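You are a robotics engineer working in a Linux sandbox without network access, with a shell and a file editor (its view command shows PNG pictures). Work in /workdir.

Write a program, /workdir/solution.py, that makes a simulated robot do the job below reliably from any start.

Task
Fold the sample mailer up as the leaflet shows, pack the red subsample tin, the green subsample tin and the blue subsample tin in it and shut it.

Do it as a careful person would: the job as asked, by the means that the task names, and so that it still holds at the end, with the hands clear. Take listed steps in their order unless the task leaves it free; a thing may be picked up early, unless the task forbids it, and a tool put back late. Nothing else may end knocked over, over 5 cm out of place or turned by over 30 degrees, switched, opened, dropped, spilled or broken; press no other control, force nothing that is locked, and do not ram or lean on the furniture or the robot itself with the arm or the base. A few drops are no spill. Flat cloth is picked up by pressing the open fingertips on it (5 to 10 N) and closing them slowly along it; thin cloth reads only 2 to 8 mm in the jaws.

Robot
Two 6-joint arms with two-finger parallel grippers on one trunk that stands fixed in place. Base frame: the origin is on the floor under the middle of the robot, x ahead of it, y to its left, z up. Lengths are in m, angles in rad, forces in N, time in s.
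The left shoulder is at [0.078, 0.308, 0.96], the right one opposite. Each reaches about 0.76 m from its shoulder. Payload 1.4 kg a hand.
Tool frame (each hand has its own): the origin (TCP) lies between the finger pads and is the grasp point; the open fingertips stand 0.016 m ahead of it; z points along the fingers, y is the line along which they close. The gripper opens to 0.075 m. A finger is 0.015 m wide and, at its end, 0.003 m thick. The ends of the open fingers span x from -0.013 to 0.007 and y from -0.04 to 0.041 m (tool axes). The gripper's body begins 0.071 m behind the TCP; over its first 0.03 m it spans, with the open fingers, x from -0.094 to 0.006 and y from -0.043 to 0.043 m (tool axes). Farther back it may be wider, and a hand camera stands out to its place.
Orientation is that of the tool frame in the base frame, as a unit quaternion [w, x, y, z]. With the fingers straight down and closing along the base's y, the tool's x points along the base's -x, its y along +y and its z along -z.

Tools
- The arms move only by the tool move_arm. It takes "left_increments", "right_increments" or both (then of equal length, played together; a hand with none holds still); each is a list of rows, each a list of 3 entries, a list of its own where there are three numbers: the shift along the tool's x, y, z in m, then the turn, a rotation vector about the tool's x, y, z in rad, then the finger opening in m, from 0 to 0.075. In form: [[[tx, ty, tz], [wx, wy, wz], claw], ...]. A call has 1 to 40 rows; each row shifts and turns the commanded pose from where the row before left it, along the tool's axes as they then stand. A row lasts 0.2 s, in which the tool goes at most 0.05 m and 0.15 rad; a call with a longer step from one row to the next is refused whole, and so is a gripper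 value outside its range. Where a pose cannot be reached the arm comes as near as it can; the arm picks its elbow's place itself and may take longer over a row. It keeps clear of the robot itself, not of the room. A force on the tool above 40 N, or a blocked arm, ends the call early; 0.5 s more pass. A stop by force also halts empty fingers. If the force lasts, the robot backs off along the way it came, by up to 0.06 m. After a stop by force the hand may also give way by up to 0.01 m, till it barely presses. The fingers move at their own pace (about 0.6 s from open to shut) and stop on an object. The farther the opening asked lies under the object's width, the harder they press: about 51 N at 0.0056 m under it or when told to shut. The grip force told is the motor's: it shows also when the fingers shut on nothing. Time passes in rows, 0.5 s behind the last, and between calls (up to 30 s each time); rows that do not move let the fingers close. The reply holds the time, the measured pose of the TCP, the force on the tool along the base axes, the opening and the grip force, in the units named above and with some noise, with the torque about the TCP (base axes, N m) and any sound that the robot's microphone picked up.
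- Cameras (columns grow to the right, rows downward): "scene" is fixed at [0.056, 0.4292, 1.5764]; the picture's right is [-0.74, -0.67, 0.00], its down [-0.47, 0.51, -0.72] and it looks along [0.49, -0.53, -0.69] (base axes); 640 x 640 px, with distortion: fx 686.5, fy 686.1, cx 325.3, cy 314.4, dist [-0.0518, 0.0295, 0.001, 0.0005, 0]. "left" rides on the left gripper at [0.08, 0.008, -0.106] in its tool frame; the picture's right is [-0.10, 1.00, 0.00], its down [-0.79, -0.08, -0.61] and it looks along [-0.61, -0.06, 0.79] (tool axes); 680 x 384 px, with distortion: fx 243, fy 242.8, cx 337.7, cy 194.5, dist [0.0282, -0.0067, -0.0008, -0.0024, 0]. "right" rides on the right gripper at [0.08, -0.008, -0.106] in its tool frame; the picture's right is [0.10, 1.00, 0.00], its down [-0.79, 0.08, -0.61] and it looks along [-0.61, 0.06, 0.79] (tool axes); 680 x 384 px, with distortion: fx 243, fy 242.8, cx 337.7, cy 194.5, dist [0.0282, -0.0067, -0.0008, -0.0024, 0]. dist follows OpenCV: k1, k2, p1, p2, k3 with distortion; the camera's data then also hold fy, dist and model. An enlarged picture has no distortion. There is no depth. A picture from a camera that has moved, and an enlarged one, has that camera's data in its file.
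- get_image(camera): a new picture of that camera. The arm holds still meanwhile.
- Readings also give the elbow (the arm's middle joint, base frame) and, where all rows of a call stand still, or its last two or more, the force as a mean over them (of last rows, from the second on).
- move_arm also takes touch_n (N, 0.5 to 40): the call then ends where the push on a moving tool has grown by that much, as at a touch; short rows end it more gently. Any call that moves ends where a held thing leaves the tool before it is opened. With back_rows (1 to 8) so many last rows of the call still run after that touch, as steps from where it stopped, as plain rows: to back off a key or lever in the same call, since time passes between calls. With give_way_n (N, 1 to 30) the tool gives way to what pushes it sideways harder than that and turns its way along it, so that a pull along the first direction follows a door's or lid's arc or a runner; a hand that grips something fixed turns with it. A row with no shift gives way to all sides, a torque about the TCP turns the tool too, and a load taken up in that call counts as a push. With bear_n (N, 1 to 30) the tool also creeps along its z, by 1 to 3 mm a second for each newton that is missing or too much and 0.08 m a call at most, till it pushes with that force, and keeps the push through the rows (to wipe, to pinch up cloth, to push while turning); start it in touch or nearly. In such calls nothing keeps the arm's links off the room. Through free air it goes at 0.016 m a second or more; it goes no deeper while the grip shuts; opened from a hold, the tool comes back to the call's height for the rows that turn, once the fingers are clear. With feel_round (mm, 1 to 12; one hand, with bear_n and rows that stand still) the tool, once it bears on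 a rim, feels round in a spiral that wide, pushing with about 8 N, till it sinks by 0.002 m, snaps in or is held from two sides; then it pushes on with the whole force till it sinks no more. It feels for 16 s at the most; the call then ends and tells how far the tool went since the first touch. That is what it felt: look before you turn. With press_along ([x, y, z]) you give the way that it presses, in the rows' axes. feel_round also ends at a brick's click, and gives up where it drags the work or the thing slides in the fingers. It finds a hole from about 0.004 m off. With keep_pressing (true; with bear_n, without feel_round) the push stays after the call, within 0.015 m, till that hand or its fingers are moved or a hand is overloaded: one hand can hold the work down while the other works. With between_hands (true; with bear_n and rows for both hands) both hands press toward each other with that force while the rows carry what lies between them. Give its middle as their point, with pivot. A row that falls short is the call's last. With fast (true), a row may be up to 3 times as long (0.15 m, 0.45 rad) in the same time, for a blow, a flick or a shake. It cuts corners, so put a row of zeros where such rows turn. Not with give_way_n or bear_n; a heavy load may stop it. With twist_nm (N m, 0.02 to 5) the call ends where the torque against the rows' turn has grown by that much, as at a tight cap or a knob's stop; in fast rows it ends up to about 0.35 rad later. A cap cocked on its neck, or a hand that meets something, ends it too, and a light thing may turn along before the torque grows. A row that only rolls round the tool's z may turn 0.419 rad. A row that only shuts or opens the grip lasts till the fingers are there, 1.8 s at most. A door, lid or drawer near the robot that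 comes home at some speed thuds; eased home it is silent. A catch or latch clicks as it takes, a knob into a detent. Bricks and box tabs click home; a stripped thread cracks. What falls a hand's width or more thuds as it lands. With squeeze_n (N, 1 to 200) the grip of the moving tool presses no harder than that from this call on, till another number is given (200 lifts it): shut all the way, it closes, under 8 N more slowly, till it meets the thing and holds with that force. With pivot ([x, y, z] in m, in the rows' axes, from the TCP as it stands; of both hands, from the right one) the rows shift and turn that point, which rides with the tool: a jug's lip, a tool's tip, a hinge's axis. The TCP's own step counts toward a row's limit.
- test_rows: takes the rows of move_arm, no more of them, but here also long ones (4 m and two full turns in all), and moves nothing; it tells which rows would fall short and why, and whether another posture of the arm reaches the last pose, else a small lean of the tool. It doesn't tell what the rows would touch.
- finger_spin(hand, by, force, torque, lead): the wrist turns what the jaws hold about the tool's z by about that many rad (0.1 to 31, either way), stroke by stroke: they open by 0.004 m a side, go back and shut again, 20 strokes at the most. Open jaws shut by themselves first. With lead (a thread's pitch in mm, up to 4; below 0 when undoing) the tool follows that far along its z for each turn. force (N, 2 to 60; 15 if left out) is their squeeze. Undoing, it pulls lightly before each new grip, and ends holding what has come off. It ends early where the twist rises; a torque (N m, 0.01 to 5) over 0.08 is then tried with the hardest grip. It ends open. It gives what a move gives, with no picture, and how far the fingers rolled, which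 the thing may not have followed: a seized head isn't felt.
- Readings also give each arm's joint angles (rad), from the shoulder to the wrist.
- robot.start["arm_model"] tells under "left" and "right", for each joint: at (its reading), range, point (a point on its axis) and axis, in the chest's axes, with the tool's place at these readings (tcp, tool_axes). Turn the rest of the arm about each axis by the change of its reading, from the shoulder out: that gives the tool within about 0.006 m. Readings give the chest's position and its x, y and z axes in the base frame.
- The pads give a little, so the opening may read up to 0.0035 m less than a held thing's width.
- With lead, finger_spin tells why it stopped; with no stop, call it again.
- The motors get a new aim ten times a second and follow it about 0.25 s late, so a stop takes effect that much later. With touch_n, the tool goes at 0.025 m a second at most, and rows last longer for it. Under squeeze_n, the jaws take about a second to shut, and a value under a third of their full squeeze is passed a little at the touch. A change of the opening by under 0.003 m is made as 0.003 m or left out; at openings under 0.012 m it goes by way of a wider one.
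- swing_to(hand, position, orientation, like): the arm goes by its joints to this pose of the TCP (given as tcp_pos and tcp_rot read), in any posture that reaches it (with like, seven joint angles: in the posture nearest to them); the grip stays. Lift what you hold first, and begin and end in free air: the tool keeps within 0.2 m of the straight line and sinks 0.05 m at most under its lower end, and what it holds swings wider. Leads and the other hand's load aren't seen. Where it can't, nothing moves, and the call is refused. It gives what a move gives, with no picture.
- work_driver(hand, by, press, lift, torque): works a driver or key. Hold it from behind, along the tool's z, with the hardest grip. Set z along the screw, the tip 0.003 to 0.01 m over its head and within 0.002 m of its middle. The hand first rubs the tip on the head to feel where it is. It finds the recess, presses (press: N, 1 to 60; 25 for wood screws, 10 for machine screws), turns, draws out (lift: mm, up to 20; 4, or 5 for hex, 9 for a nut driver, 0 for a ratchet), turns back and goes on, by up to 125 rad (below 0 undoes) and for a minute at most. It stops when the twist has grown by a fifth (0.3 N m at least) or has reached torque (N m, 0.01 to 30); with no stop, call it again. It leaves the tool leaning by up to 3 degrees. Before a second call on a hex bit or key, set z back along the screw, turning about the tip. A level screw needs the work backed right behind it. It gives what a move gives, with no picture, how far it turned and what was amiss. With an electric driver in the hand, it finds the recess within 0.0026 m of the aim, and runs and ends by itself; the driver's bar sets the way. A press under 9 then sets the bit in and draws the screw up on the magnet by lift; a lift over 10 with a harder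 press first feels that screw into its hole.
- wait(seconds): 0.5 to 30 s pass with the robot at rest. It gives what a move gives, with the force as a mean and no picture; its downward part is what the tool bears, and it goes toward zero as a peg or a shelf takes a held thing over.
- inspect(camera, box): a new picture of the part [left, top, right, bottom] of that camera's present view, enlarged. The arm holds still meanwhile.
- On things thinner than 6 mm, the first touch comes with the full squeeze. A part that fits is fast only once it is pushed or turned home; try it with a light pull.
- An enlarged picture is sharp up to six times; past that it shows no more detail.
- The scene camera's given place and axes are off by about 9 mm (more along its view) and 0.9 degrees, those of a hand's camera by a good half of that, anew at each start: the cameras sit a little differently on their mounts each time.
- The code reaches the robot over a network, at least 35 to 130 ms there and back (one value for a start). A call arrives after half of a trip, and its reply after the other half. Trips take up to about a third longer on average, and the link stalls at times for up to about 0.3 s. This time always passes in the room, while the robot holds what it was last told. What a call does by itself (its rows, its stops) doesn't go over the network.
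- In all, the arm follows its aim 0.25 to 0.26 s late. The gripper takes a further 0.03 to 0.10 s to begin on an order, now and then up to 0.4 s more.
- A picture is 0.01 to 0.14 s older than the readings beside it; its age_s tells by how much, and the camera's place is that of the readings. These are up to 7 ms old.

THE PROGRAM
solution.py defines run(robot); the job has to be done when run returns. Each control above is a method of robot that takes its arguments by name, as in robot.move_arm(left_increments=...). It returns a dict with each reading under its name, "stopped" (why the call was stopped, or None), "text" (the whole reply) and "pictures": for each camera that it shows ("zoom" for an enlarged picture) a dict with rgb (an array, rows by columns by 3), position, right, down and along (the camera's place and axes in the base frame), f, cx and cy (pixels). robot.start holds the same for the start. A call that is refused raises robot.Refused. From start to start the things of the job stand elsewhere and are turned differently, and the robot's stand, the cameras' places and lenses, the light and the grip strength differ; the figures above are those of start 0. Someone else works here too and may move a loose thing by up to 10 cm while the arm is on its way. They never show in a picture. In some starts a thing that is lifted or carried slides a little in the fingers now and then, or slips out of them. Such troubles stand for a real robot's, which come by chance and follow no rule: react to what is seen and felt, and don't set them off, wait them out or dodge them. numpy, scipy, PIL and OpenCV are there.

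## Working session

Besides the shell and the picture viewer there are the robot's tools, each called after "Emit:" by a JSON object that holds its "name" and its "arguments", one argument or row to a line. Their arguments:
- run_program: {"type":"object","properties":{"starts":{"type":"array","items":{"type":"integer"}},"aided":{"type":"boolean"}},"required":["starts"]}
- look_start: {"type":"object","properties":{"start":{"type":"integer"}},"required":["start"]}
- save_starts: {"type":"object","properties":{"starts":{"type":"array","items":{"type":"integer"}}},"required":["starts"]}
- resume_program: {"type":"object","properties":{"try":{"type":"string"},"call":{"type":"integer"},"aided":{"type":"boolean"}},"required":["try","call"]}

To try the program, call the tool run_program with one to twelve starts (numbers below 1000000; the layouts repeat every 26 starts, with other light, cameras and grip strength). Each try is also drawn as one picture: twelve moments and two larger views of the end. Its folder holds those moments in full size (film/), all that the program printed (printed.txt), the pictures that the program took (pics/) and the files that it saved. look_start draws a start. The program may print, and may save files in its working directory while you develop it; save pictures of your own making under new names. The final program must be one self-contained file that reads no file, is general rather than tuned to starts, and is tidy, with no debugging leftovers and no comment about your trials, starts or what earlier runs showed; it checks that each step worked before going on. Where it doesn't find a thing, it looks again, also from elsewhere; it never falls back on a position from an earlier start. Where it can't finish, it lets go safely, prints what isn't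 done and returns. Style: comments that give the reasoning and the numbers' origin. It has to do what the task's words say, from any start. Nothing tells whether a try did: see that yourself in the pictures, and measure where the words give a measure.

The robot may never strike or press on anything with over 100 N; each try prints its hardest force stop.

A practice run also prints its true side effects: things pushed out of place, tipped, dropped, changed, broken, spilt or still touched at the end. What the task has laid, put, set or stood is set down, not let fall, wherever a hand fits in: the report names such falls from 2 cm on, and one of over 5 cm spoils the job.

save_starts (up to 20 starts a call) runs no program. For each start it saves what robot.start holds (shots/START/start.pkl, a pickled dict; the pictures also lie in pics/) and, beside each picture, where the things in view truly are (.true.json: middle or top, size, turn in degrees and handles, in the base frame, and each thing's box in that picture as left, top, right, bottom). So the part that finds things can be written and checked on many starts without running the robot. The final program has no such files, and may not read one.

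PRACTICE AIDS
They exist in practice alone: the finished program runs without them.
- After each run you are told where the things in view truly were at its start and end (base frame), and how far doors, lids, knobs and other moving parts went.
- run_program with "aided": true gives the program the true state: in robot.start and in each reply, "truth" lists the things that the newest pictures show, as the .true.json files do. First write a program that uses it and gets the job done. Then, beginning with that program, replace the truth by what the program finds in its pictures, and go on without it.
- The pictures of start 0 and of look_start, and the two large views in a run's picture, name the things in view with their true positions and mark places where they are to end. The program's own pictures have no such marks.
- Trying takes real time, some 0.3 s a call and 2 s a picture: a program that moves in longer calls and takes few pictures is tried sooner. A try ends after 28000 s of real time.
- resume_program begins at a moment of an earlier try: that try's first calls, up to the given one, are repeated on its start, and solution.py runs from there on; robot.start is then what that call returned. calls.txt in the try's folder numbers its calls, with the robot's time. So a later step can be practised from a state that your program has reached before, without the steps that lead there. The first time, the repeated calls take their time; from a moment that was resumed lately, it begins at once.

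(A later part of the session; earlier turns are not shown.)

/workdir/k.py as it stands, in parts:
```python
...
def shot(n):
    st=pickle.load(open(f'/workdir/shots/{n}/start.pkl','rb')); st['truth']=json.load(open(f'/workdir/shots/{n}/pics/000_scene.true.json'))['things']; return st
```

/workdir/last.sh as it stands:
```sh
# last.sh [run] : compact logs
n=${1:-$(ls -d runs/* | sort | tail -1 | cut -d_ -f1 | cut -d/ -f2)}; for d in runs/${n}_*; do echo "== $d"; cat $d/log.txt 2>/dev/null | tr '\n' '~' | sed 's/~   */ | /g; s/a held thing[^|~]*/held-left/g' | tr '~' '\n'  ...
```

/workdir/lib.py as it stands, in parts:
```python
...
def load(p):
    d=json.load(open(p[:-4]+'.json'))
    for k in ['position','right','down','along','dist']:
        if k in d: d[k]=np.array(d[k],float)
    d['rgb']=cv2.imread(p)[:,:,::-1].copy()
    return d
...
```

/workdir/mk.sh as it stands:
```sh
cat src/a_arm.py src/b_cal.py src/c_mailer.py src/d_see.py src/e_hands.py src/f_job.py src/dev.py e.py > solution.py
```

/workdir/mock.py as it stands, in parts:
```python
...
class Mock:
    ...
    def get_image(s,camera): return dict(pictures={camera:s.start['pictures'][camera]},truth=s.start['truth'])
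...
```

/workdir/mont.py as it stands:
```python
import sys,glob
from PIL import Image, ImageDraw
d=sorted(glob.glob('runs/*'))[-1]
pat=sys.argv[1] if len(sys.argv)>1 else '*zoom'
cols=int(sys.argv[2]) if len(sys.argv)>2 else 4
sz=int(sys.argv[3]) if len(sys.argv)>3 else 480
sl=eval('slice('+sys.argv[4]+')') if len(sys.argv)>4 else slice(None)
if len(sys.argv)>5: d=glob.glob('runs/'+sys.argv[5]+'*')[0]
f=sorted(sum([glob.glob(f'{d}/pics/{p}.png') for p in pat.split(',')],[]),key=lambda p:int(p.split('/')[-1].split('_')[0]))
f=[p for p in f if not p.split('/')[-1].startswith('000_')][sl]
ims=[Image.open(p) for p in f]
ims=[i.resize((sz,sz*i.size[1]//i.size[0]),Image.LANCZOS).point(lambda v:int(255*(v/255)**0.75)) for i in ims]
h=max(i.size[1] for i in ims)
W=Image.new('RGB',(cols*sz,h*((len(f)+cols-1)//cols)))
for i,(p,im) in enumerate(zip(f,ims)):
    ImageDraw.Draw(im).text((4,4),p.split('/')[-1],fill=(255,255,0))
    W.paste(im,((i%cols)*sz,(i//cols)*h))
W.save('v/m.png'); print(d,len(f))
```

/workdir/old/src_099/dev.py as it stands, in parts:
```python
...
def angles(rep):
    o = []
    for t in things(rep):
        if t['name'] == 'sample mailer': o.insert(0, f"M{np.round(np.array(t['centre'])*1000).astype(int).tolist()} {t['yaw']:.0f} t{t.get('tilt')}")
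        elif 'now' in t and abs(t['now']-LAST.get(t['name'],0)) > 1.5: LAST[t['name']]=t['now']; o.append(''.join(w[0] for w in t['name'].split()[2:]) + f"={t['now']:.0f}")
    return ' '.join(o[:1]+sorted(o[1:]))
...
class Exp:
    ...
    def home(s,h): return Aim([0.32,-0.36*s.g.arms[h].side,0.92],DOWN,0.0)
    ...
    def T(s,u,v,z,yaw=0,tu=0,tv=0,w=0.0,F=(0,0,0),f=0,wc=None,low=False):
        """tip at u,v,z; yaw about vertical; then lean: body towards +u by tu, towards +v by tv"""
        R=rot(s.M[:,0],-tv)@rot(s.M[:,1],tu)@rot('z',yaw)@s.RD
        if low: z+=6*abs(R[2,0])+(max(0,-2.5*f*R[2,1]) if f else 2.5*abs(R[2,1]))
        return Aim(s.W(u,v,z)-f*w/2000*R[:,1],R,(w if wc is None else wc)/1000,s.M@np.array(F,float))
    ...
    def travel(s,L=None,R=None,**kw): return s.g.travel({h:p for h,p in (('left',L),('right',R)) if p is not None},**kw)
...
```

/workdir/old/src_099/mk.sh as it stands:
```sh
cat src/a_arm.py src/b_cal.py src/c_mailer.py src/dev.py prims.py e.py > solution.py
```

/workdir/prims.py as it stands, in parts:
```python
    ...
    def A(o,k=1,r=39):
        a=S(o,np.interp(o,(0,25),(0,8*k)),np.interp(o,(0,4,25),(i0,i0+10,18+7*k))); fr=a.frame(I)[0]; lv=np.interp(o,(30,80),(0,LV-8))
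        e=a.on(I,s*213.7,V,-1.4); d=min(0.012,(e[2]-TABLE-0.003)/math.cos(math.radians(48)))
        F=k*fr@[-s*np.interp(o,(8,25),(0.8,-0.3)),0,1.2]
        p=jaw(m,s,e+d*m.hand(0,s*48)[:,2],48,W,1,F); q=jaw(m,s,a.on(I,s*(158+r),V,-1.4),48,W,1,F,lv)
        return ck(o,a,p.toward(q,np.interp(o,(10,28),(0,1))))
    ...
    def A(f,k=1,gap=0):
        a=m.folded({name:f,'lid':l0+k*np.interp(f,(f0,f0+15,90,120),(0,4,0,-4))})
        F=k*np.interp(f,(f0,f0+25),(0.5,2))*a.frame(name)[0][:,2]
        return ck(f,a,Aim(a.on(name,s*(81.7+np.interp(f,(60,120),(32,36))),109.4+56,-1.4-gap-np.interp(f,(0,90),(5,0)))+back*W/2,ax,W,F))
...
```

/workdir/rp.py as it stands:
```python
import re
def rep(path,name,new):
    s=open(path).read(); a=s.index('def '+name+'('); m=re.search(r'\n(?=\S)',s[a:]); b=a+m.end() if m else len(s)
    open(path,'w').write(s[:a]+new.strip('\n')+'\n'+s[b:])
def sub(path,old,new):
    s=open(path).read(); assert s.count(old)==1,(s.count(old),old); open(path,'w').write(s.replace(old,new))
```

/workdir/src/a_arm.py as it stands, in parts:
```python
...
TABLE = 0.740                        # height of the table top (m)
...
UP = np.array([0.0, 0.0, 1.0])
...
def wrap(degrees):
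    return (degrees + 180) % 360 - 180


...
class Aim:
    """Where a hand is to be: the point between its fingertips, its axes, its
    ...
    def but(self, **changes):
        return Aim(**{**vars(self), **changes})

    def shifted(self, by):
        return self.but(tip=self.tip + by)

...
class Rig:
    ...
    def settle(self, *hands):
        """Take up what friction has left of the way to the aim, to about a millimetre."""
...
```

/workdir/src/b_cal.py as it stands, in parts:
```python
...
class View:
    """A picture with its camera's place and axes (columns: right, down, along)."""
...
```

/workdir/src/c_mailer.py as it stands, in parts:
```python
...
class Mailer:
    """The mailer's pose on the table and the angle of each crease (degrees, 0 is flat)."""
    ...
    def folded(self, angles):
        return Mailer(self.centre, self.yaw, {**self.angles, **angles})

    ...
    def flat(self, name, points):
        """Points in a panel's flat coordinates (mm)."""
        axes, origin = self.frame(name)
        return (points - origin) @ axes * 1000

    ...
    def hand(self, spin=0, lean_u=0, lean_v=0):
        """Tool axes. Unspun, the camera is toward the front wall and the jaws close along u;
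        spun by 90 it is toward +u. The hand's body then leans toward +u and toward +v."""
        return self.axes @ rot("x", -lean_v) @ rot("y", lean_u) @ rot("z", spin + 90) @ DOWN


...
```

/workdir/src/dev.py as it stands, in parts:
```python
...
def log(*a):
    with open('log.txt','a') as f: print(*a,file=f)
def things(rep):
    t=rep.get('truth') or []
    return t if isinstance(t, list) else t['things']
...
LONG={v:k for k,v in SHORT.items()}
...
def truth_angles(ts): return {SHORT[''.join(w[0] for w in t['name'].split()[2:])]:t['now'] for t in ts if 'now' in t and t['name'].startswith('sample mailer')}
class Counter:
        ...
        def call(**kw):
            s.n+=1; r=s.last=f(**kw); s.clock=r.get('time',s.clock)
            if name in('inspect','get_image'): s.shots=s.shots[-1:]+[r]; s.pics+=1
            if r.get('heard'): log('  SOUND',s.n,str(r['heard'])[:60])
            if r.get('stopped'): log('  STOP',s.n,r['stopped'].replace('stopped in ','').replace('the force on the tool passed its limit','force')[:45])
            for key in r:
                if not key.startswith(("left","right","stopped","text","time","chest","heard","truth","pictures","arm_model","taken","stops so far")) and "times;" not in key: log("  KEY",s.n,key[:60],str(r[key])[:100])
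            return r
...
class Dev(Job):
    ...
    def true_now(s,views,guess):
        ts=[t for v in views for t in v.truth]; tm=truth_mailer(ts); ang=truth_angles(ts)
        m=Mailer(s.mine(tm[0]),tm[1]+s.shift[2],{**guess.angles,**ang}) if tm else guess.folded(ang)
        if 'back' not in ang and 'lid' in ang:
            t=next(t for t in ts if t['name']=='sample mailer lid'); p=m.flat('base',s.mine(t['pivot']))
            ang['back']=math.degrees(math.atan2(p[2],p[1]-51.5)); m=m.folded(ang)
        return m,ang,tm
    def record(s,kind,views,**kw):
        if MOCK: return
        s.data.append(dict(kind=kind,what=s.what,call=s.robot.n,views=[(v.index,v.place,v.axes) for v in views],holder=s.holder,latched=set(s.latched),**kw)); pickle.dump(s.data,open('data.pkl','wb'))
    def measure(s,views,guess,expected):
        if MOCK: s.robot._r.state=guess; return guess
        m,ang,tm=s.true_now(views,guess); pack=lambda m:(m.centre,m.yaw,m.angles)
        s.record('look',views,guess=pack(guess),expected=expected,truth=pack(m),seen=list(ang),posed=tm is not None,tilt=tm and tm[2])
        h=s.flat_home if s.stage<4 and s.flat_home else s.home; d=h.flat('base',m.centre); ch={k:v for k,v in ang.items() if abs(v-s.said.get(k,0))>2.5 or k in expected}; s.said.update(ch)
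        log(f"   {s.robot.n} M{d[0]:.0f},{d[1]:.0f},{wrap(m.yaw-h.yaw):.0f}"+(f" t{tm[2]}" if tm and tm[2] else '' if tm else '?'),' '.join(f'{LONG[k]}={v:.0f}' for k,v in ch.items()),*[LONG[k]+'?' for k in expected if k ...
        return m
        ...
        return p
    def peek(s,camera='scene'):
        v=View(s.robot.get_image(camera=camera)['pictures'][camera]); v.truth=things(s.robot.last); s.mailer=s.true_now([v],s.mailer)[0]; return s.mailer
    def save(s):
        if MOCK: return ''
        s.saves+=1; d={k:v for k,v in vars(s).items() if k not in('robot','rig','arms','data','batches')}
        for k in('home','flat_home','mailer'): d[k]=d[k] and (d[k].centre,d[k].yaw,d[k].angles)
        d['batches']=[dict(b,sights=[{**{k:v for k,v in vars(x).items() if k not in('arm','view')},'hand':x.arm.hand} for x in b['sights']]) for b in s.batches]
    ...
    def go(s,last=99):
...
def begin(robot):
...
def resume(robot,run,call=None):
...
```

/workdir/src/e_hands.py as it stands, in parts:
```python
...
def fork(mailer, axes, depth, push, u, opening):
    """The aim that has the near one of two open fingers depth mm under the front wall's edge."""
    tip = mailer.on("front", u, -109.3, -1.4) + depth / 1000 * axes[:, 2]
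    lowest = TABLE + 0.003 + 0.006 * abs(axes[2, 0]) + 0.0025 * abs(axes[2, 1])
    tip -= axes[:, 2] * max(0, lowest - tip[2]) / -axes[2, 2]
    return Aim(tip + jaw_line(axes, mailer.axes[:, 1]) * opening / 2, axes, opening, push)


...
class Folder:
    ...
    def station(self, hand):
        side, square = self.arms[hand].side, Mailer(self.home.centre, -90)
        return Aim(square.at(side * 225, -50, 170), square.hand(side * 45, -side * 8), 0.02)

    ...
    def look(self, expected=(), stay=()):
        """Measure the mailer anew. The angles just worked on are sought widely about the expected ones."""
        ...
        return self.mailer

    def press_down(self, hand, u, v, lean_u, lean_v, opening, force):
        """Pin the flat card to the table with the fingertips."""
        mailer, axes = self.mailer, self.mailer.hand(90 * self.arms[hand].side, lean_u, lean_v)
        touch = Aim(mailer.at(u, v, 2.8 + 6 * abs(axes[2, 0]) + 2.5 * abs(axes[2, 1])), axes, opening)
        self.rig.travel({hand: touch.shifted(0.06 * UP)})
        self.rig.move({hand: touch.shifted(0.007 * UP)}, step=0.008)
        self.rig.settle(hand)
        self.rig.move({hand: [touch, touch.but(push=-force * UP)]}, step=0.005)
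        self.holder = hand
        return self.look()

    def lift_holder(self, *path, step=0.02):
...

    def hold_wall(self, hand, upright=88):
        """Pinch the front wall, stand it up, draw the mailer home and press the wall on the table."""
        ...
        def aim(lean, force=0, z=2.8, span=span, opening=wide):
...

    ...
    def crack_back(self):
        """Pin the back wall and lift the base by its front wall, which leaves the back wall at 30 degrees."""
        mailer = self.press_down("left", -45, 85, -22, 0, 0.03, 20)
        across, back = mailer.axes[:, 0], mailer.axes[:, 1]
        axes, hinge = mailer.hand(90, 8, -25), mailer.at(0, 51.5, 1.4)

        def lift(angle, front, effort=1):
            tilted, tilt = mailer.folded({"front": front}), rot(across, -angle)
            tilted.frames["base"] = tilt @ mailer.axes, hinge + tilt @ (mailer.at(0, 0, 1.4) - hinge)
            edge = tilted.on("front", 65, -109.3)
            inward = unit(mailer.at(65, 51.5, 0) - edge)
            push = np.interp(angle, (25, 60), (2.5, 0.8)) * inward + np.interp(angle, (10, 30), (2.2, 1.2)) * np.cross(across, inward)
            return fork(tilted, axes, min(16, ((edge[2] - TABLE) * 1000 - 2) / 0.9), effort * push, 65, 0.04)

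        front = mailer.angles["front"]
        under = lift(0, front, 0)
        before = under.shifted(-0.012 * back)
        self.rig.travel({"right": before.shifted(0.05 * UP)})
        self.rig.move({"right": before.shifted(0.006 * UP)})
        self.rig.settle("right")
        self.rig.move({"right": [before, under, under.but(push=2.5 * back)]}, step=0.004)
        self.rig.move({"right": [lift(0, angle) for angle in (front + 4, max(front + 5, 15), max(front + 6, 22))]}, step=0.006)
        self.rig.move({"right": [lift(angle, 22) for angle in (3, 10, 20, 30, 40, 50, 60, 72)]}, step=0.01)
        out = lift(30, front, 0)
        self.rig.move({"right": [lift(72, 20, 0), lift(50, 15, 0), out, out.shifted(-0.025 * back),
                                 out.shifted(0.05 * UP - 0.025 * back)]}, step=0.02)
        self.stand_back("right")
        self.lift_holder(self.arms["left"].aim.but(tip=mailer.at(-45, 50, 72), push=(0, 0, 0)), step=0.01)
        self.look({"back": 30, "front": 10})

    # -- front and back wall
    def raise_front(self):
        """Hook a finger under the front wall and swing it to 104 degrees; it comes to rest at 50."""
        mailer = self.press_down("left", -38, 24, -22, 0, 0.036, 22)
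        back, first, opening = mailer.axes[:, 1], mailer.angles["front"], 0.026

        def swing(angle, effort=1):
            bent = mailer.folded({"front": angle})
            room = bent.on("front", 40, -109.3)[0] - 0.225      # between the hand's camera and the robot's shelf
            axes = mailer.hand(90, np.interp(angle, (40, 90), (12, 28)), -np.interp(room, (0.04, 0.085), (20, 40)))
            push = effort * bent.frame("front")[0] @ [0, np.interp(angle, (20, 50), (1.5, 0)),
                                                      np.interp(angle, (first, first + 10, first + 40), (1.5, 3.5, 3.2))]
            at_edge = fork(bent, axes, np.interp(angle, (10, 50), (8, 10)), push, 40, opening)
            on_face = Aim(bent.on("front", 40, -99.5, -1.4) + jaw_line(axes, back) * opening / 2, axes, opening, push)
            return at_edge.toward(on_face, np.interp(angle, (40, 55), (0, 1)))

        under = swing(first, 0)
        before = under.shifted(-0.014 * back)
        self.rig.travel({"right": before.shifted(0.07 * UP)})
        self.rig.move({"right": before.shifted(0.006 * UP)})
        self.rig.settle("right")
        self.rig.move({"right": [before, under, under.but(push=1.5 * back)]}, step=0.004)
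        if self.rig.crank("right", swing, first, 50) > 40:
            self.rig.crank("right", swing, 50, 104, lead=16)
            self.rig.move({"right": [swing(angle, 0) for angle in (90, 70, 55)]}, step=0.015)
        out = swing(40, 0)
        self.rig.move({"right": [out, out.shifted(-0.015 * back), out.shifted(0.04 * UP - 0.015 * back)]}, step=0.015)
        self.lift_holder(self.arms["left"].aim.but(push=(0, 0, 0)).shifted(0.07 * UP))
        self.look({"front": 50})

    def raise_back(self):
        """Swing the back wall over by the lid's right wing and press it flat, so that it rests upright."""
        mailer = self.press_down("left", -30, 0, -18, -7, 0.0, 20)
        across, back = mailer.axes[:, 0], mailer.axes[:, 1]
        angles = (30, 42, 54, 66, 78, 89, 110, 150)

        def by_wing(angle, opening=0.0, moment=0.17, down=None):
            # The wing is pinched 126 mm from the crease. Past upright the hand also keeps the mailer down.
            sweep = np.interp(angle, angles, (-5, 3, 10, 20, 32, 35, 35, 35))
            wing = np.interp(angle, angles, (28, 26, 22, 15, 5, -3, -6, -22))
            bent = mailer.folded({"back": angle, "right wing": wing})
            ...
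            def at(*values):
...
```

```bash
cd /workdir; python3 - <<'E'
from rp import sub
p='src/e_hands.py'
sub(p,'''        side, square = self.arms[hand].side, Mailer(self.home.centre, -90)
        return Aim(square.at(side * 225, -50, 170), square.hand(side * 45, -side * 8), 0.02)''',
'''        """Where a hand waits: out of the way, with the whole mailer beside the fingers in its picture."""
        side, square = self.arms[hand].side, Mailer(self.home.centre, -90)
        return Aim(square.at(side * 255, -70, 185), square.hand(-side * 10, side * 10, -5), 0.02)''')
sub(p,'''    lowest = TABLE + 0.003 + 0.006 * abs(axes[2, 0]) + 0.0025 * abs(axes[2, 1])
''','''    lowest = TABLE - 0.001 + 0.006 * abs(axes[2, 0]) + 0.0025 * abs(axes[2, 1])     # grazing the table
''')
sub(p,'''    def press_down(self, hand, u, v, lean_u, lean_v, opening, force):
        """Pin the flat card to the table with the fingertips."""
        mailer, axes = self.mailer, self.mailer.hand(90 * self.arms[hand].side, lean_u, lean_v)
        touch = Aim(mailer.at(u, v, 2.8 + 6 * abs(axes[2, 0]) + 2.5 * abs(axes[2, 1])), axes, opening)
        self.rig.travel({hand: touch.shifted(0.06 * UP)})
        self.rig.move({hand: touch.shifted(0.007 * UP)}, step=0.008)
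        self.rig.settle(hand)
        self.rig.move({hand: [touch, touch.but(push=-force * UP)]}, step=0.005)
        self.holder = hand
        return self.look()
''','''    def press_down(self, u, v, lean_u, lean_v, opening, force, expected=()):
        """Pin the flat card to the table with the left fingertips."""
        mailer, axes = self.mailer, self.mailer.hand(-90, lean_u, lean_v)
        touch = Aim(mailer.at(u, v, 2.8 + 6 * abs(axes[2, 0]) + 2.5 * abs(axes[2, 1])), axes, opening)
        if not self.holder:
            self.rig.travel({"left": touch.shifted(0.06 * UP)})
        elif np.linalg.norm(self.arms["left"].aim.tip - touch.tip) > 0.008:
            self.lift_holder(touch.shifted(0.035 * UP), step=0.01)
        else:
            return mailer
        self.rig.move({"left": touch.shifted(0.007 * UP)}, step=0.008)
        self.rig.settle("left")
        self.rig.move({"left": [touch, touch.but(push=-force * UP)]}, step=0.005)
        self.holder = "left"
        return self.look(expected)
''')
sub(p,'self.press_down("left", -45, 85,','self.press_down(-45, 85,')
sub(p,'self.press_down("left", -38, 24,','self.press_down(-38, 24,')
sub(p,'self.press_down("left", -30, 0,','self.press_down(-30, 0,')
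sub(p,'''            return fork(tilted, axes, min(16, ((edge[2] - TABLE) * 1000 - 2) / 0.9), effort * push, 65, 0.04)''',
'''            return fork(tilted, axes, 16, effort * push, 65, 0.04)''')
sub(p,'''        self.lift_holder(self.arms["left"].aim.but(tip=mailer.at(-45, 50, 72), push=(0, 0, 0)), step=0.01)
        self.look({"back": 30, "front": 10})
''','''        # Bent like this, the blank would lie as well on its lid: the left hand puts the base down.
        self.press_down(-38, 24, -22, 0, 0.036, 22, {"back": 26, "front": 10})
''')
sub(p,'''        self.lift_holder(self.arms["left"].aim.but(push=(0, 0, 0)).shifted(0.07 * UP))
        self.look({"front": 50})''','''        self.look({"front": 50})''')
p='src/dev.py'
sub(p,'''        m,ang,tm=s.true_now(views,guess); pack''','''        extra=[]
        if len(truth_angles([t for v in views for t in v.truth]))<16: extra=[s.shot('scene')]
        m,ang,tm=s.true_now(views+extra,guess); pack''')
sub(p,'''    def peek(s,camera='scene'):
        v=View(s.robot.get_image(camera=camera)['pictures'][camera]); v.truth=things(s.robot.last); s.mailer=s.true_now([v],s.mailer)[0]; return s.mailer
''','''    def shot(s,camera):
        v=View(s.robot.get_image(camera=camera)['pictures'][camera]); v.truth=things(s.robot.last); return v
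    def peek(s,camera='scene'):
        s.mailer=s.true_now([s.shot(camera)],s.mailer)[0]; return s.mailer
    def trace(s,first=0,last=9999,cams=('scene','left','right')):
        move=s.rig.move; s.count=0; s.tm=s.mailer
        def traced(paths,**kw):
            r=move(paths,**kw); s.count+=1
            if first<=s.count<=last:
                m,ang,tm=s.true_now([s.shot(c) for c in cams],s.tm); d=s.mailer.flat('base',m.centre); ch={k:v for k,v in ang.items() if abs(v-s.tm.angles[k])>1.5}; s.tm=m
                log(f"#{s.count} L{traceback.extract_stack()[-2].name[:5]}",*[h[0]+str(np.round(s.mailer.axes.T@(s.arms[h].tip-s.arms[h].aim.tip)*1000).astype(int)).replace('  ',' ') for h in paths],f"M{d[0]:.0f},{d[1]:.0f},{wrap(m.yaw-s.mailer.yaw):.0f}"+(f" t{tm[2]}" if tm and tm[2] else ''),' '.join(f'{LONG[k]}={v:.0f}' for k,v in ch.items()))
            return r
        s.rig.move=traced; return s
''')
sub(p,"views=[(v.index,v.place,v.axes) for v in views],","views=[(v.index,v.place,v.axes) for v in views],hands={h:(A.tip,A.axes,A.width) for h,A in s.arms.items()},")
E
sh mk.sh; python3 mock.py 15,0,13 c
```

```text
15 ok calls 488 time 828 rows 2572 pics 94
    raise_fron>raise_front:r shelf 9
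    raise_fron>raise_front/crank:r LR 13
0 ok calls 504 time 851 rows 2647 pics 96
    raise_fron>raise_front:r shelf 17
    raise_fron>raise_front/crank:r LR 12
13 ok calls 512 time 865 rows 2696 pics 98
    put_aside>put_aside:l shelf 18
    crack_back>crack_back:r shelf 12
    raise_fron>raise_front:r shelf 17
    raise_fron>raise_front/crank:r LR 12
    raise_back>raise_back:r lean 5, shelf 10
    fold_ear>fold_ear/hold_wall:l shelf 5
    pack>pack/pick_tin:l shelf 18
```

```bash
cd /workdir; cat > e.py <<'E'
def run(robot): j=begin(robot); j.STRICT=True; j.go(5)
E
sh mk.sh
```

```text
(no output)
```

Emit:
{"name": "run_program", "arguments": {
  "starts": [15,0,13],
  "aided": true
}}

```text
start 15: the program ran to its end; ended at 462 s after 272 calls; force stops 0; side effects: none; picture: runs/106_start15/film.png
truly, at the start (base frame, m): sample mailer middle [0.427, -0.042, 0.741], turned -97.0 degrees; subsample tin middle [0.498, 0.216, 0.749], turned -120.0 degrees; sample mailer inside top [0.431, -0.042, 0.743], turned -97.0 degrees; subsample tin middle [0.609, 0.157, 0.749], turned -179.0 degrees; subsample tin middle [0.563, -0.313, 0.749], turned -100.0 degrees; sample mailer left front ear middle [0.361, 0.079, 0.741], turned to -0.0 degrees (shut 90.0, open 0.0); sample mailer left inner wall middle [0.448, 0.144, 0.741], turned to -0.0 degrees (shut 90.0, open 0.0); sample mailer left wall top middle [0.445, 0.112, 0.741], turned to -0.0 degrees (shut 90.0, open 0.0); sample mailer left outer wall middle [0.441, 0.08, 0.741], turned to -0.0 degrees (shut 90.0, open 0.0); sample mailer right front ear middle [0.336, -0.144, 0.741], turned to -0.0 degrees (shut 90.0, open 0.0); sample mailer front wall middle [0.347, -0.032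, 0.741], turned to 0.0 degrees (shut 90.0, open 0.0); sample mailer right outer wall middle [0.413, -0.163, 0.741], turned to -0.0 degrees (shut 90.0, open 0.0); sample mailer left back ear middle [0.518, 0.061, 0.741], turned to 0.0 degrees (shut 90.0, open 0.0); sample mailer right wall top middle [0.409, -0.195, 0.741], turned to -0.0 degrees (shut 90.0, open 0.0); sample mailer right inner wall middle [0.406, -0.227, 0.741], turned to -0.0 degrees (shut 90.0, open 0.0); sample mailer right back ear middle [0.493, -0.162, 0.741], turned to 0.0 degrees (shut 90.0, open 0.0)
truly, at the end (base frame, m): sample mailer middle [0.401, -0.026, 0.741], turned -121.0 degrees; subsample tin middle [0.584, 0.258, 0.749], turned -113.0 degrees; sample mailer inside top [0.405, -0.028, 0.743], turned -121.0 degrees; subsample tin middle [0.609, 0.157, 0.749], turned -179.0 degrees; subsample tin middle [0.563, -0.313, 0.749], turned -100.0 degrees; sample mailer right inner wall middle [0.306, -0.186, 0.747], turned to 11.9 degrees (shut 90.0, open 0.0); sample mailer right wall top middle [0.322, -0.16, 0.742], turned to -0.2 degrees (shut 90.0, open 0.0); sample mailer right outer wall middle [0.339, -0.132, 0.742], turned to 0.1 degrees (shut 90.0, open 0.0); sample mailer front wall middle [0.34, 0.01, 0.762], turned to 44.4 degrees (shut 90.0, open 0.0); sample mailer right front ear middle [0.283, -0.087, 0.761], turned to 0.2 degrees (shut 90.0, open 0.0); sample mailer left front ear middle [0.398, 0.107, 0.761], turned to 0.0 degrees (shut 90.0, open 0.0); sample mailer right back ear middle [0.396, -0.153, 0.769], turned to -19.5 degrees (shut 90.0, open 0.0); sample mailer right lid wing middle [0.398, -0.145, 0.85], turned to -3.8 degrees (shut 90.0, open 0.0);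 sample mailer left outer wall middle [0.464, 0.079, 0.742], turned to 0.1 degrees (shut 90.0, open 0.0); sample mailer left wall top middle [0.481, 0.107, 0.742], turned to -0.5 degrees (shut 90.0, open 0.0); sample mailer left inner wall middle [0.496, 0.133, 0.748], turned to 12.9 degrees (shut 90.0, open 0.0)
truly, parts that move: sample mailer left front ear turns from 90 (shut) to 0 (open) degrees: -0 at the start, -0 to -0 on the way, 0 at the end; sample mailer left inner wall turns from 90 (shut) to 0 (open) degrees: -0 at the start, -0 to 37.7 on the way, 12.9 at the end; sample mailer left wall top turns from 90 (shut) to 0 (open) degrees: -0 at the start, -0.6 to 3.5 on the way, -0.5 at the end; sample mailer left outer wall turns from 90 (shut) to 0 (open) degrees: -0 at the start, -0.2 to 2.2 on the way, 0.1 at the end; sample mailer right front ear turns from 90 (shut) to 0 (open) degrees: -0 at the start, -0 to 0.2 on the way, 0.2 at the end; sample mailer front wall turns from 90 (shut) to 0 (open) degrees: 0 at the start, 0 to 107.1 on the way, 44.4 at the end; sample mailer right outer wall turns from 90 (shut) to 0 (open) degrees: -0 at the start, -0.2 to 1.3 on the way, 0.1 at the end; sample mailer left back ear turns from 90 (shut) to 0 (open) degrees: 0 at the start, -54.4 to 0.3 on the way, -26.3 at the end

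start 0: the program ran to its end; ended at 564 s after 361 calls; force stops 0; side effects: mailer front is still touched; picture: runs/106_start0/film.png
truly, at the start (base frame, m): sample mailer middle [0.474, -0.143, 0.741], turned -88.0 degrees; subsample tin middle [0.545, 0.081, 0.749], turned 179.0 degrees; sample mailer inside top [0.478, -0.143, 0.743], turned -88.0 degrees; subsample tin middle [0.511, 0.187, 0.749], turned 0.0 degrees; subsample tin middle [0.594, -0.366, 0.749], turned 173.0 degrees; sample mailer right front ear middle [0.398, -0.258, 0.741], turned to -0.0 degrees (shut 90.0, open 0.0); sample mailer front wall middle [0.394, -0.146, 0.741], turned to -0.0 degrees (shut 90.0, open 0.0); sample mailer right outer wall middle [0.477, -0.266, 0.741], turned to -0.0 degrees (shut 90.0, open 0.0); sample mailer right wall top middle [0.478, -0.298, 0.741], turned to -0.0 degrees (shut 90.0, open 0.0); sample mailer right inner wall middle [0.479, -0.33, 0.741], turned to 0.0 degrees (shut 90.0, open 0.0); sample mailer left front ear middle [0.392, -0.033, 0.741], turned to -0.0 degrees (shut 90.0, open 0.0); sample mailer right back ear middle [0.556, -0.253, 0.741], turned to 0.0 degrees (shut 90.0, open 0.0); sample mailer back wall middle [0.555, -0.141, 0.741], turned to -0.0 degrees (shut 90.0, open 0.0); sample mailer left outer wall middle [0.47, -0.021, 0.741], turned to -0.0 degrees (shut 90.0, open 0.0); sample mailer left wall top middle [0.469, 0.012, 0.741], turned to -0.0 degrees (shut 90.0, open 0.0); sample mailer left back ear middle [0.55, -0.029, 0.741], turned to 0.0 degrees (shut 90.0, open 0.0)
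truly, at the end (base frame, m): sample mailer middle [0.445, -0.029, 0.742], turned -92.0 degrees; sample mailer inside top [0.449, -0.029, 0.743], turned -92.0 degrees; subsample tin middle [0.599, 0.279, 0.749], turned -16.0 degrees; subsample tin middle [0.594, -0.366, 0.749], turned 173.0 degrees; sample mailer right front ear middle [0.411, -0.122, 0.77], turned to 80.9 degrees (shut 90.0, open 0.0); sample mailer front wall middle [0.392, -0.027, 0.77], turned to 87.1 degrees (shut 90.0, open 0.0); sample mailer right outer wall middle [0.441, -0.152, 0.742], turned to 0.3 degrees (shut 90.0, open 0.0); sample mailer right wall top middle [0.439, -0.184, 0.742], turned to 0.5 degrees (shut 90.0, open 0.0); sample mailer right back ear middle [0.491, -0.143, 0.769], turned to 10.1 degrees (shut 90.0, open 0.0); sample mailer right lid wing middle [0.503, -0.134, 0.849], turned to -5.7 degrees (shut 90.0, open 0.0); sample mailer back wall middle [0.498, -0.031, 0.771], turned to 85.4 degrees (shut 90.0, open 0.0); sample mailer right inner wall middle [0.438, -0.215, 0.749], turned to 12.8 degrees (shut 90.0, open 0.0); sample mailer lid middle [0.505, -0.031, 0.849], turned to -0.2 degrees (shut 90.0, open 0.0); sample mailer left front ear middle [0.417, 0.065, 0.77], turned to 82.1 degrees (shut 90.0, open 0.0); sample mailer tuck flap middle [0.511, -0.031, 0.924], turned to -1.0 degrees (shut 90.0, open 0.0); sample mailer left outer wall middle [0.449, 0.093, 0.742], turned to -0.0 degrees (shut 90.0, open 0.0)
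truly, parts that move: sample mailer right front ear turns from 90 (shut) to 0 (open) degrees: -0 at the start, -0 to 138.5 on the way, 80.9 at the end; sample mailer front wall turns from 90 (shut) to 0 (open) degrees: -0 at the start, -0 to 104.2 on the way, 87.1 at the end; sample mailer right outer wall turns from 90 (shut) to 0 (open) degrees: -0 at the start, -1.1 to 1.2 on the way, 0.3 at the end; sample mailer right wall top turns from 90 (shut) to 0 (open) degrees: -0 at the start, -1 to 4.1 on the way, 0.5 at the end; sample mailer right inner wall turns from 90 (shut) to 0 (open) degrees: 0 at the start, 0 to 36.8 on the way, 12.8 at the end; sample mailer left front ear turns from 90 (shut) to 0 (open) degrees: -0 at the start, -0 to 140.2 on the way, 82.1 at the end; sample mailer right back ear turns from 90 (shut) to 0 (open) degrees: 0 at the start, -33.9 to 27.5 on the way, 10.1 at the end; sample mailer back wall turns from 90 (shut) to 0 (open) degrees: -0 at the start, -0.1 to 149.8 on the way, 85.4 at the end

start 13: the program ran to its end; ended at 380 s after 245 calls; force stops 0; side effects: none; picture: runs/106_start13/film.png
truly, at the start (base frame, m): sample mailer middle [0.375, -0.171, 0.741], turned -136.0 degrees; subsample tin middle [0.294, 0.106, 0.749], turned -40.0 degrees; sample mailer inside top [0.378, -0.174, 0.743], turned -136.0 degrees; subsample tin middle [0.541, 0.161, 0.749], turned 125.0 degrees; subsample tin middle [0.544, -0.459, 0.749], turned 126.0 degrees; sample mailer right outer wall middle [0.286, -0.255, 0.741], turned to -0.0 degrees (shut 90.0, open 0.0); sample mailer right wall top middle [0.263, -0.278, 0.741], turned to -0.0 degrees (shut 90.0, open 0.0); sample mailer right back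 ear middle [0.348, -0.306, 0.741], turned to 0.0 degrees (shut 90.0, open 0.0); sample mailer right front ear middle [0.239, -0.191, 0.741], turned to -0.0 degrees (shut 90.0, open 0.0); sample mailer back wall middle [0.431, -0.229, 0.741], turned to -0.0 degrees (shut 90.0, open 0.0); sample mailer front wall middle [0.32, -0.113, 0.741], turned to 0.0 degrees (shut 90.0, open 0.0); sample mailer right inner wall middle [0.24, -0.299, 0.741], turned to -0.0 degrees (shut 90.0, open 0.0); sample mailer right lid wing middle [0.411, -0.357, 0.741], turned to 0.0 degrees (shut 90.0, open 0.0); sample mailer lid middle [0.485, -0.286, 0.741], turned to -0.0 degrees (shut 90.0, open 0.0); sample mailer left outer wall middle [0.464, -0.086, 0.741], turned to -0.0 degrees (shut 90.0, open 0.0); sample mailer left back ear middle [0.511, -0.15, 0.741], turned to 0.0 degrees (shut 90.0, open 0.0)
truly, at the end (base frame, m): sample mailer middle [0.365, -0.018, 0.741], turned -99.0 degrees; subsample tin middle [0.297, 0.342, 0.749], turned 9.0 degrees; sample mailer inside top [0.369, -0.018, 0.743], turned -99.0 degrees; subsample tin middle [0.576, 0.161, 0.749], turned 126.0 degrees; subsample tin middle [0.544, -0.459, 0.749], turned 126.0 degrees; sample mailer left front ear middle [0.314, 0.104, 0.763], turned to 0.0 degrees (shut 90.0, open 0.0); sample mailer front wall middle [0.295, -0.007, 0.763], turned to 49.8 degrees (shut 90.0, open 0.0); sample mailer left outer wall middle [0.384, 0.103, 0.742], turned to 0.1 degrees (shut 90.0, open 0.0); sample mailer left wall top middle [0.389, 0.135, 0.742], turned to -0.6 degrees (shut 90.0, open 0.0); sample mailer left inner wall middle [0.394, 0.166, 0.747], turned to 12.4 degrees (shut 90.0, open 0.0); sample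 mailer left lid wing middle [0.434, 0.076, 0.85], turned to 0.4 degrees (shut 90.0, open 0.0); sample mailer left back ear middle [0.439, 0.083, 0.769], turned to -14.4 degrees (shut 90.0, open 0.0); sample mailer back wall middle [0.416, -0.026, 0.771], turned to 88.3 degrees (shut 90.0, open 0.0); sample mailer lid middle [0.418, -0.026, 0.849], turned to 0.4 degrees (shut 90.0, open 0.0); sample mailer right front ear middle [0.279, -0.118, 0.763], turned to 0.1 degrees (shut 90.0, open 0.0); sample mailer right lid wing middle [0.404, -0.128, 0.85], turned to -4.9 degrees (shut 90.0, open 0.0)
truly, parts that move: sample mailer right outer wall turns from 90 (shut) to 0 (open) degrees: -0 at the start, -0.1 to 1.5 on the way, 0.7 at the end; sample mailer right wall top turns from 90 (shut) to 0 (open) degrees: -0 at the start, -0.8 to 4.7 on the way, -0.6 at the end; sample mailer right back ear turns from 90 (shut) to 0 (open) degrees: 0 at the start, -30.9 to 0.1 on the way, -14.4 at the end; sample mailer right front ear turns from 90 (shut) to 0 (open) degrees: -0 at the start, -0 to 0.1 on the way, 0.1 at the end; sample mailer back wall turns from 90 (shut) to 0 (open) degrees: -0 at the start, -0.1 to 149.1 on the way, 88.3 at the end; sample mailer front wall turns from 90 (shut) to 0 (open) degrees: 0 at the start, -0.1 to 110.5 on the way, 49.8 at the end; sample mailer right inner wall turns from 90 (shut) to 0 (open) degrees: -0 at the start, -0 to 35.9 on the way, 11.8 at the end; sample mailer right lid wing turns from 90 (shut) to 0 (open) degrees: 0 at the start, -22.9 to 27.9 on the way, -4.9 at the end
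```

```bash
cd /workdir; sh last.sh "" 260
```

```text
== runs/106_start0
0 find the mailer and the tins | cal [2.3 2.8] 0.05 miss 1.3 0.9 1.6 0.9 1.6 0.6 0.4 1.2
22 put the red tin aside | tin [0. 0.] 0 | tin [-1. -2.] 0
38 put the green tin aside | tin [0. 0.] 0 | STOP 47 row 7 (left hand): the held thing left the to | tin [-33. -39.] 0
52 put the green tin aside | tin [0. 0.] 0 | tin [-4.  2.] 0
67 slide the blank within reach | 75 M11,1,1 
75 calibrate the arms | cal [1.1 2.8] 0.34 miss 3.2 1.2 3.0 3.3 0.5 1.6 2.4 0.8 1.1 0.7 1.1 0.7
102 crease the left side flap | 115 M10,-1,1 liw=12
115 crease the right side flap | 128 M10,1,1 riw=13
128 crease the front wall | 141 M9,-2,1 fw=7
141 crease the back wall | 149 M9,-2,1  | 166 M10,-1,2 bw=29 fw=10
166 raise the front wall | 186 M10,1,2 fw=51
186 raise the back wall | 194 M10,1,2  | 219 M11,-2,2 rlw=-18 l=6 bw=134 | 234 M8,0,0 rlw=-6 rbe=-16 bw? lbe?
234 fold the right back ear in | 244 M0,2,1 fw=88 lbe=-16 bw=86 l=-0 | 265 M0,1,0 bw=89 rbe?
265 fold the right back ear in | 276 M0,1,0  rbe?
276 fold the right front ear in | 291 M0,1,1 rfe=81
291 fold the left back ear in | 298 M7,25,-4 rbe=10 fw? | 308 M-4,2,0 fw=87 bw=83 | 335 M-4,1,1 bw=89 lbe?
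335 fold the left back ear in | 346 M-4,2,1 bw=85 lbe?
346 fold the left front ear in | 361 M-4,3,1 lfe=82
DONE
calls 361 pics 85 time 564 real 366
== runs/106_start13
0 find the mailer and the tins | cal [ 0.2 -2.6] -0.43 miss 1.1 0.6 0.6 0.4 1.3 0.7 0.9 0.6
22 put the red tin aside | tin [0. 0.] 0 | tin [ 1. -0.] 0
38 put the green tin aside | tin [0. 0.] 0 | tin [-1. -3.] 0
53 slide the blank within reach | 61 M-17,-18,-39  | 69 M-8,-35,-5  | 77 M-3,-5,-2 
77 calibrate the arms | cal [ 0.4 -3. ] 0.06 miss 1.7 0.6 1.0 0.3 1.2 1.7 2.2 2.3 2.1 1.1 1.0 0.6
104 crease the left side flap | 117 M-5,-5,-1 liw=12
117 crease the right side flap | 130 M-5,-5,-1 riw=12
130 crease the front wall | 143 M-6,-8,-2  fw?
143 crease the back wall | 151 M-6,-8,-2 fw=7 | 168 M-5,-8,-1 bw=29 fw=9
168 raise the front wall | 188 M-5,-8,-1 fw=50
188 raise the back wall | 196 M-5,-8,-1  | 225 M-10,-25,2 rlw=-16 l=4 bw=134 | 240 M-8,-10,-3 rlw=-5 rbe=-14 lbe=-14 bw?
240 fold the right back ear in | TROUBLE 242 an arm fell short of its way fold_ear/hold_wall/move/send | 245 M-4,-45,-3 bw=88 l=0
calls 245 pics 65 time 380 real 215
== runs/106_start15
0 find the mailer and the tins | cal [5.4 1.6] 0.3 miss 1.3 1.2 1.6 0.8 0.9 1.2 1.1 0.8
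22 put the red tin aside | tin [0. 0.] 0 | tin [-2.  0.] 0
38 slide the blank within reach | 46 M-3,-1,1 
46 calibrate the arms | cal [4.5 1.5] 0.18 miss 1.3 1.4 1.2 5.4 1.0 2.1 1.1 4.8 1.0 0.8 2.0 1.5
73 crease the left side flap | 86 M-6,-2,1 liw=13
86 crease the right side flap | 99 M-7,-1,1 riw=12
99 crease the front wall | 112 M-9,-7,1 fw=0
112 crease the front wall | 125 M-10,-9,0 fw=0
125 crease the front wall | 138 M-10,-10,0 fw=7
138 crease the back wall | 146 M-10,-10,0  | 163 M-10,-10,1 bw=30 fw=10
163 raise the front wall | 183 M-9,-7,2 fw=51
183 raise the back wall | 191 M-9,-7,2  | 220 M-11,-16,3 rlw=-16 l=5 bw=135 | 235 M-11,-7,0 rlw=-4 rbe=-26 bw? lbe?
235 fold the right back ear in | 245 M11,18,-6 fw=44 lbe=-26 bw=88 | 257 M-5,-5,-24 l=-1 rbe?
257 fold the right back ear in | 268 M-5,-5,-24  rbe?
268 fold the right front ear in | TROUBLE 269 an arm fell short of its way fold_ear/travel/move/send | 272 M-5,-5,-24 rbe=-20
calls 272 pics 72 time 461 real 243
```

```bash
cd /workdir; cat > pic.py <<'E'
"""python3 pic.py run call[,call..] [width] : pictures of the looks that ended at these calls"""
import sys,glob,pickle
from PIL import Image,ImageDraw
d=glob.glob('runs/'+sys.argv[1]+'*')[0]; D=pickle.load(open(d+'/data.pkl','rb')); W=int(sys.argv[3]) if len(sys.argv)>3 else 600
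fs=sorted((f for f in glob.glob(d+'/pics/*.png') if not f.split('/')[-1].startswith('000_')),key=lambda p:int(p.split('/')[-1].split('_')[0]))
rows=[]
for c in map(int,sys.argv[2].split(',')):
    e=min(D,key=lambda e:abs(e['call']-c)); ix=[v[0] for v in e['views']][:3]
    if ix[-1]+1<len(fs) and 'scene' in fs[ix[-1]+1]: ix.append(ix[-1]+1)
    row=[]
    for i in ix:
        im=Image.open(fs[i]).convert('RGB')
        if 'scene' in fs[i]: im=im.crop((130,230,530,456))
        im=im.resize((W,W*384//680),Image.LANCZOS).point(lambda v:int(255*(v/255)**0.8)); ImageDraw.Draw(im).text((4,4),f"{e['call']} {e['what']}",fill=(255,255,0)); row.append(im)
    rows.append(row)
M=Image.new('RGB',(W*max(map(len,rows)),W*384//680*len(rows)))
for j,r in enumerate(rows):
    for i,im in enumerate(r): M.paste(im,(i*W,j*(W*384//680)))
M.save('v/m.png')
E
python3 pic.py 106_start15 112,235,245
```

```text
(no output)
```

View /workdir/v/m.png

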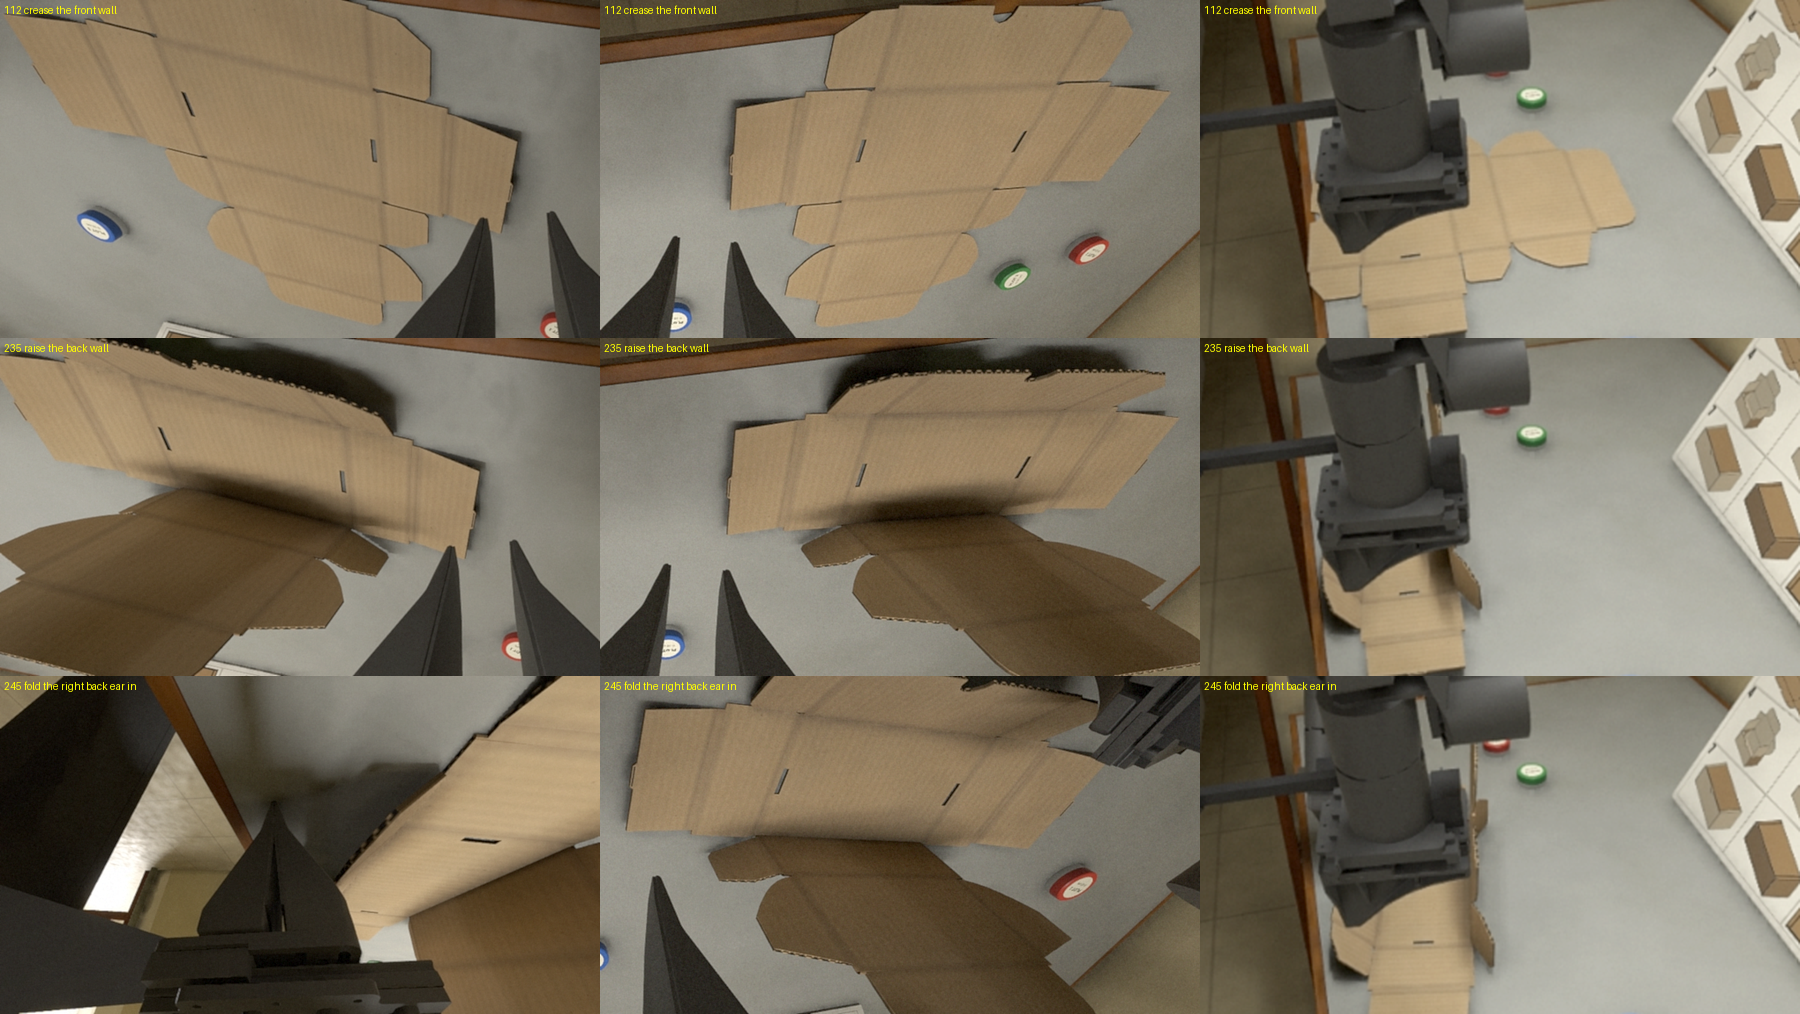

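```bash
cd /workdir; cat > e.py <<'E'
def run(robot):
    j=resume(robot,'106_start15',235); j.STRICT=True; j.mailer=j.mailer.folded({'back':88}); j.trace(cams=('left','right')); j.hold_wall('left')
E
sh mk.sh
```

```text
(no output)
```

Emit:
{"name": "resume_program", "arguments": {
  "try": "106_start15",
  "call": 235,
  "aided": true
}}

```text
start 15: the program ran to its end; ended at 417 s after 20 calls; force stops 0; side effects: mailer front is still touched; picture: runs/107_start15/film.png
truly, at the start (base frame, m): sample mailer middle [0.427, -0.042, 0.741], turned -97.0 degrees; subsample tin middle [0.498, 0.216, 0.749], turned -120.0 degrees; sample mailer inside top [0.431, -0.042, 0.743], turned -97.0 degrees; subsample tin middle [0.609, 0.157, 0.749], turned -179.0 degrees; subsample tin middle [0.563, -0.313, 0.749], turned -100.0 degrees; sample mailer left front ear middle [0.361, 0.079, 0.741], turned to -0.0 degrees (shut 90.0, open 0.0); sample mailer left inner wall middle [0.448, 0.144, 0.741], turned to -0.0 degrees (shut 90.0, open 0.0); sample mailer left wall top middle [0.445, 0.112, 0.741], turned to -0.0 degrees (shut 90.0, open 0.0); sample mailer left outer wall middle [0.441, 0.08, 0.741], turned to -0.0 degrees (shut 90.0, open 0.0); sample mailer right front ear middle [0.336, -0.144, 0.741], turned to -0.0 degrees (shut 90.0, open 0.0); sample mailer front wall middle [0.347, -0.032, 0.741], turned to 0.0 degrees (shut 90.0, open 0.0); sample mailer right outer wall middle [0.413, -0.163, 0.741], turned to -0.0 degrees (shut 90.0, open 0.0); sample mailer left back ear middle [0.518, 0.061, 0.741], turned to 0.0 degrees (shut 90.0, open 0.0); sample mailer right wall top middle [0.409, -0.195, 0.741], turned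 to -0.0 degrees (shut 90.0, open 0.0); sample mailer right inner wall middle [0.406, -0.227, 0.741], turned to -0.0 degrees (shut 90.0, open 0.0); sample mailer right back ear middle [0.493, -0.162, 0.741], turned to 0.0 degrees (shut 90.0, open 0.0)
truly, at the end (base frame, m): sample mailer middle [0.407, -0.036, 0.742], turned -96.0 degrees; subsample tin middle [0.584, 0.258, 0.749], turned -113.0 degrees; sample mailer inside top [0.411, -0.036, 0.743], turned -96.0 degrees; subsample tin middle [0.609, 0.157, 0.749], turned -179.0 degrees; subsample tin middle [0.563, -0.313, 0.749], turned -100.0 degrees; sample mailer left front ear middle [0.366, 0.081, 0.769], turned to 0.0 degrees (shut 90.0, open 0.0); sample mailer front wall middle [0.355, -0.03, 0.77], turned to 87.7 degrees (shut 90.0, open 0.0); sample mailer left outer wall middle [0.419, 0.086, 0.742], turned to 0.3 degrees (shut 90.0, open 0.0); sample mailer left wall top middle [0.422, 0.119, 0.742], turned to -0.5 degrees (shut 90.0, open 0.0); sample mailer left back ear middle [0.48, 0.068, 0.769], turned to -26.3 degrees (shut 90.0, open 0.0); sample mailer left lid wing middle [0.473, 0.062, 0.85], turned to 0.4 degrees (shut 90.0, open 0.0); sample mailer left inner wall middle [0.425, 0.149, 0.748], turned to 12.9 degrees (shut 90.0, open 0.0); sample mailer back wall middle [0.46, -0.041, 0.771], turned to 87.7 degrees (shut 90.0, open 0.0); sample mailer lid middle [0.463, -0.041, 0.849], turned to -0.6 degrees (shut 90.0, open 0.0); sample mailer tuck flap middle [0.468, -0.041, 0.924], turned to -1.4 degrees (shut 90.0, open 0.0); sample mailer right front ear middle [0.344, -0.142, 0.769], turned to 0.2 degrees (shut 90.0, open 0.0)
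truly, parts that move: sample mailer left front ear turns from 90 (shut) to 0 (open) degrees: -0 at the start, -0 to -0 on the way, 0 at the end; sample mailer left inner wall turns from 90 (shut) to 0 (open) degrees: -0 at the start, -0 to 37.7 on the way, 12.9 at the end; sample mailer left wall top turns from 90 (shut) to 0 (open) degrees: -0 at the start, -0.6 to 3.5 on the way, -0.5 at the end; sample mailer left outer wall turns from 90 (shut) to 0 (open) degrees: -0 at the start, -0.2 to 2.2 on the way, 0.3 at the end; sample mailer right front ear turns from 90 (shut) to 0 (open) degrees: -0 at the start, -0 to 0.2 on the way, 0.2 at the end; sample mailer front wall turns from 90 (shut) to 0 (open) degrees: 0 at the start, 0 to 107.1 on the way, 87.7 at the end; sample mailer right outer wall turns from 90 (shut) to 0 (open) degrees: -0 at the start, -0.2 to 1.3 on the way, 0.4 at the end; sample mailer left back ear turns from 90 (shut) to 0 (open) degrees: 0 at the start, -54.4 to 0.3 on the way, -26.3 at the end
```

```bash
cd /workdir; sh last.sh "" 260; python3 mont.py '*left' 3 560 0,6
```

```text
== runs/107_start15
#1 Ltrave l[-3 -3 -2] M0,0,0 l=-1 lbe=-26 bw=92
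#2 Lhold_ l[-9 -5 -8] M0,0,0 fw=44 bw=90
#3 Lhold_ l[-5 -2 0] M-1,-0,1 fw=50 bw=88
#4 Lhold_ l[0 2 3] M14,10,-0 t2 
#5 Lhold_ l[ 0 -1 -1] M4,2,0 fw=88 | 255 M4,2,0 fw=88 lbe=-26 bw=88 l=-1
runs/107_start15 5
```

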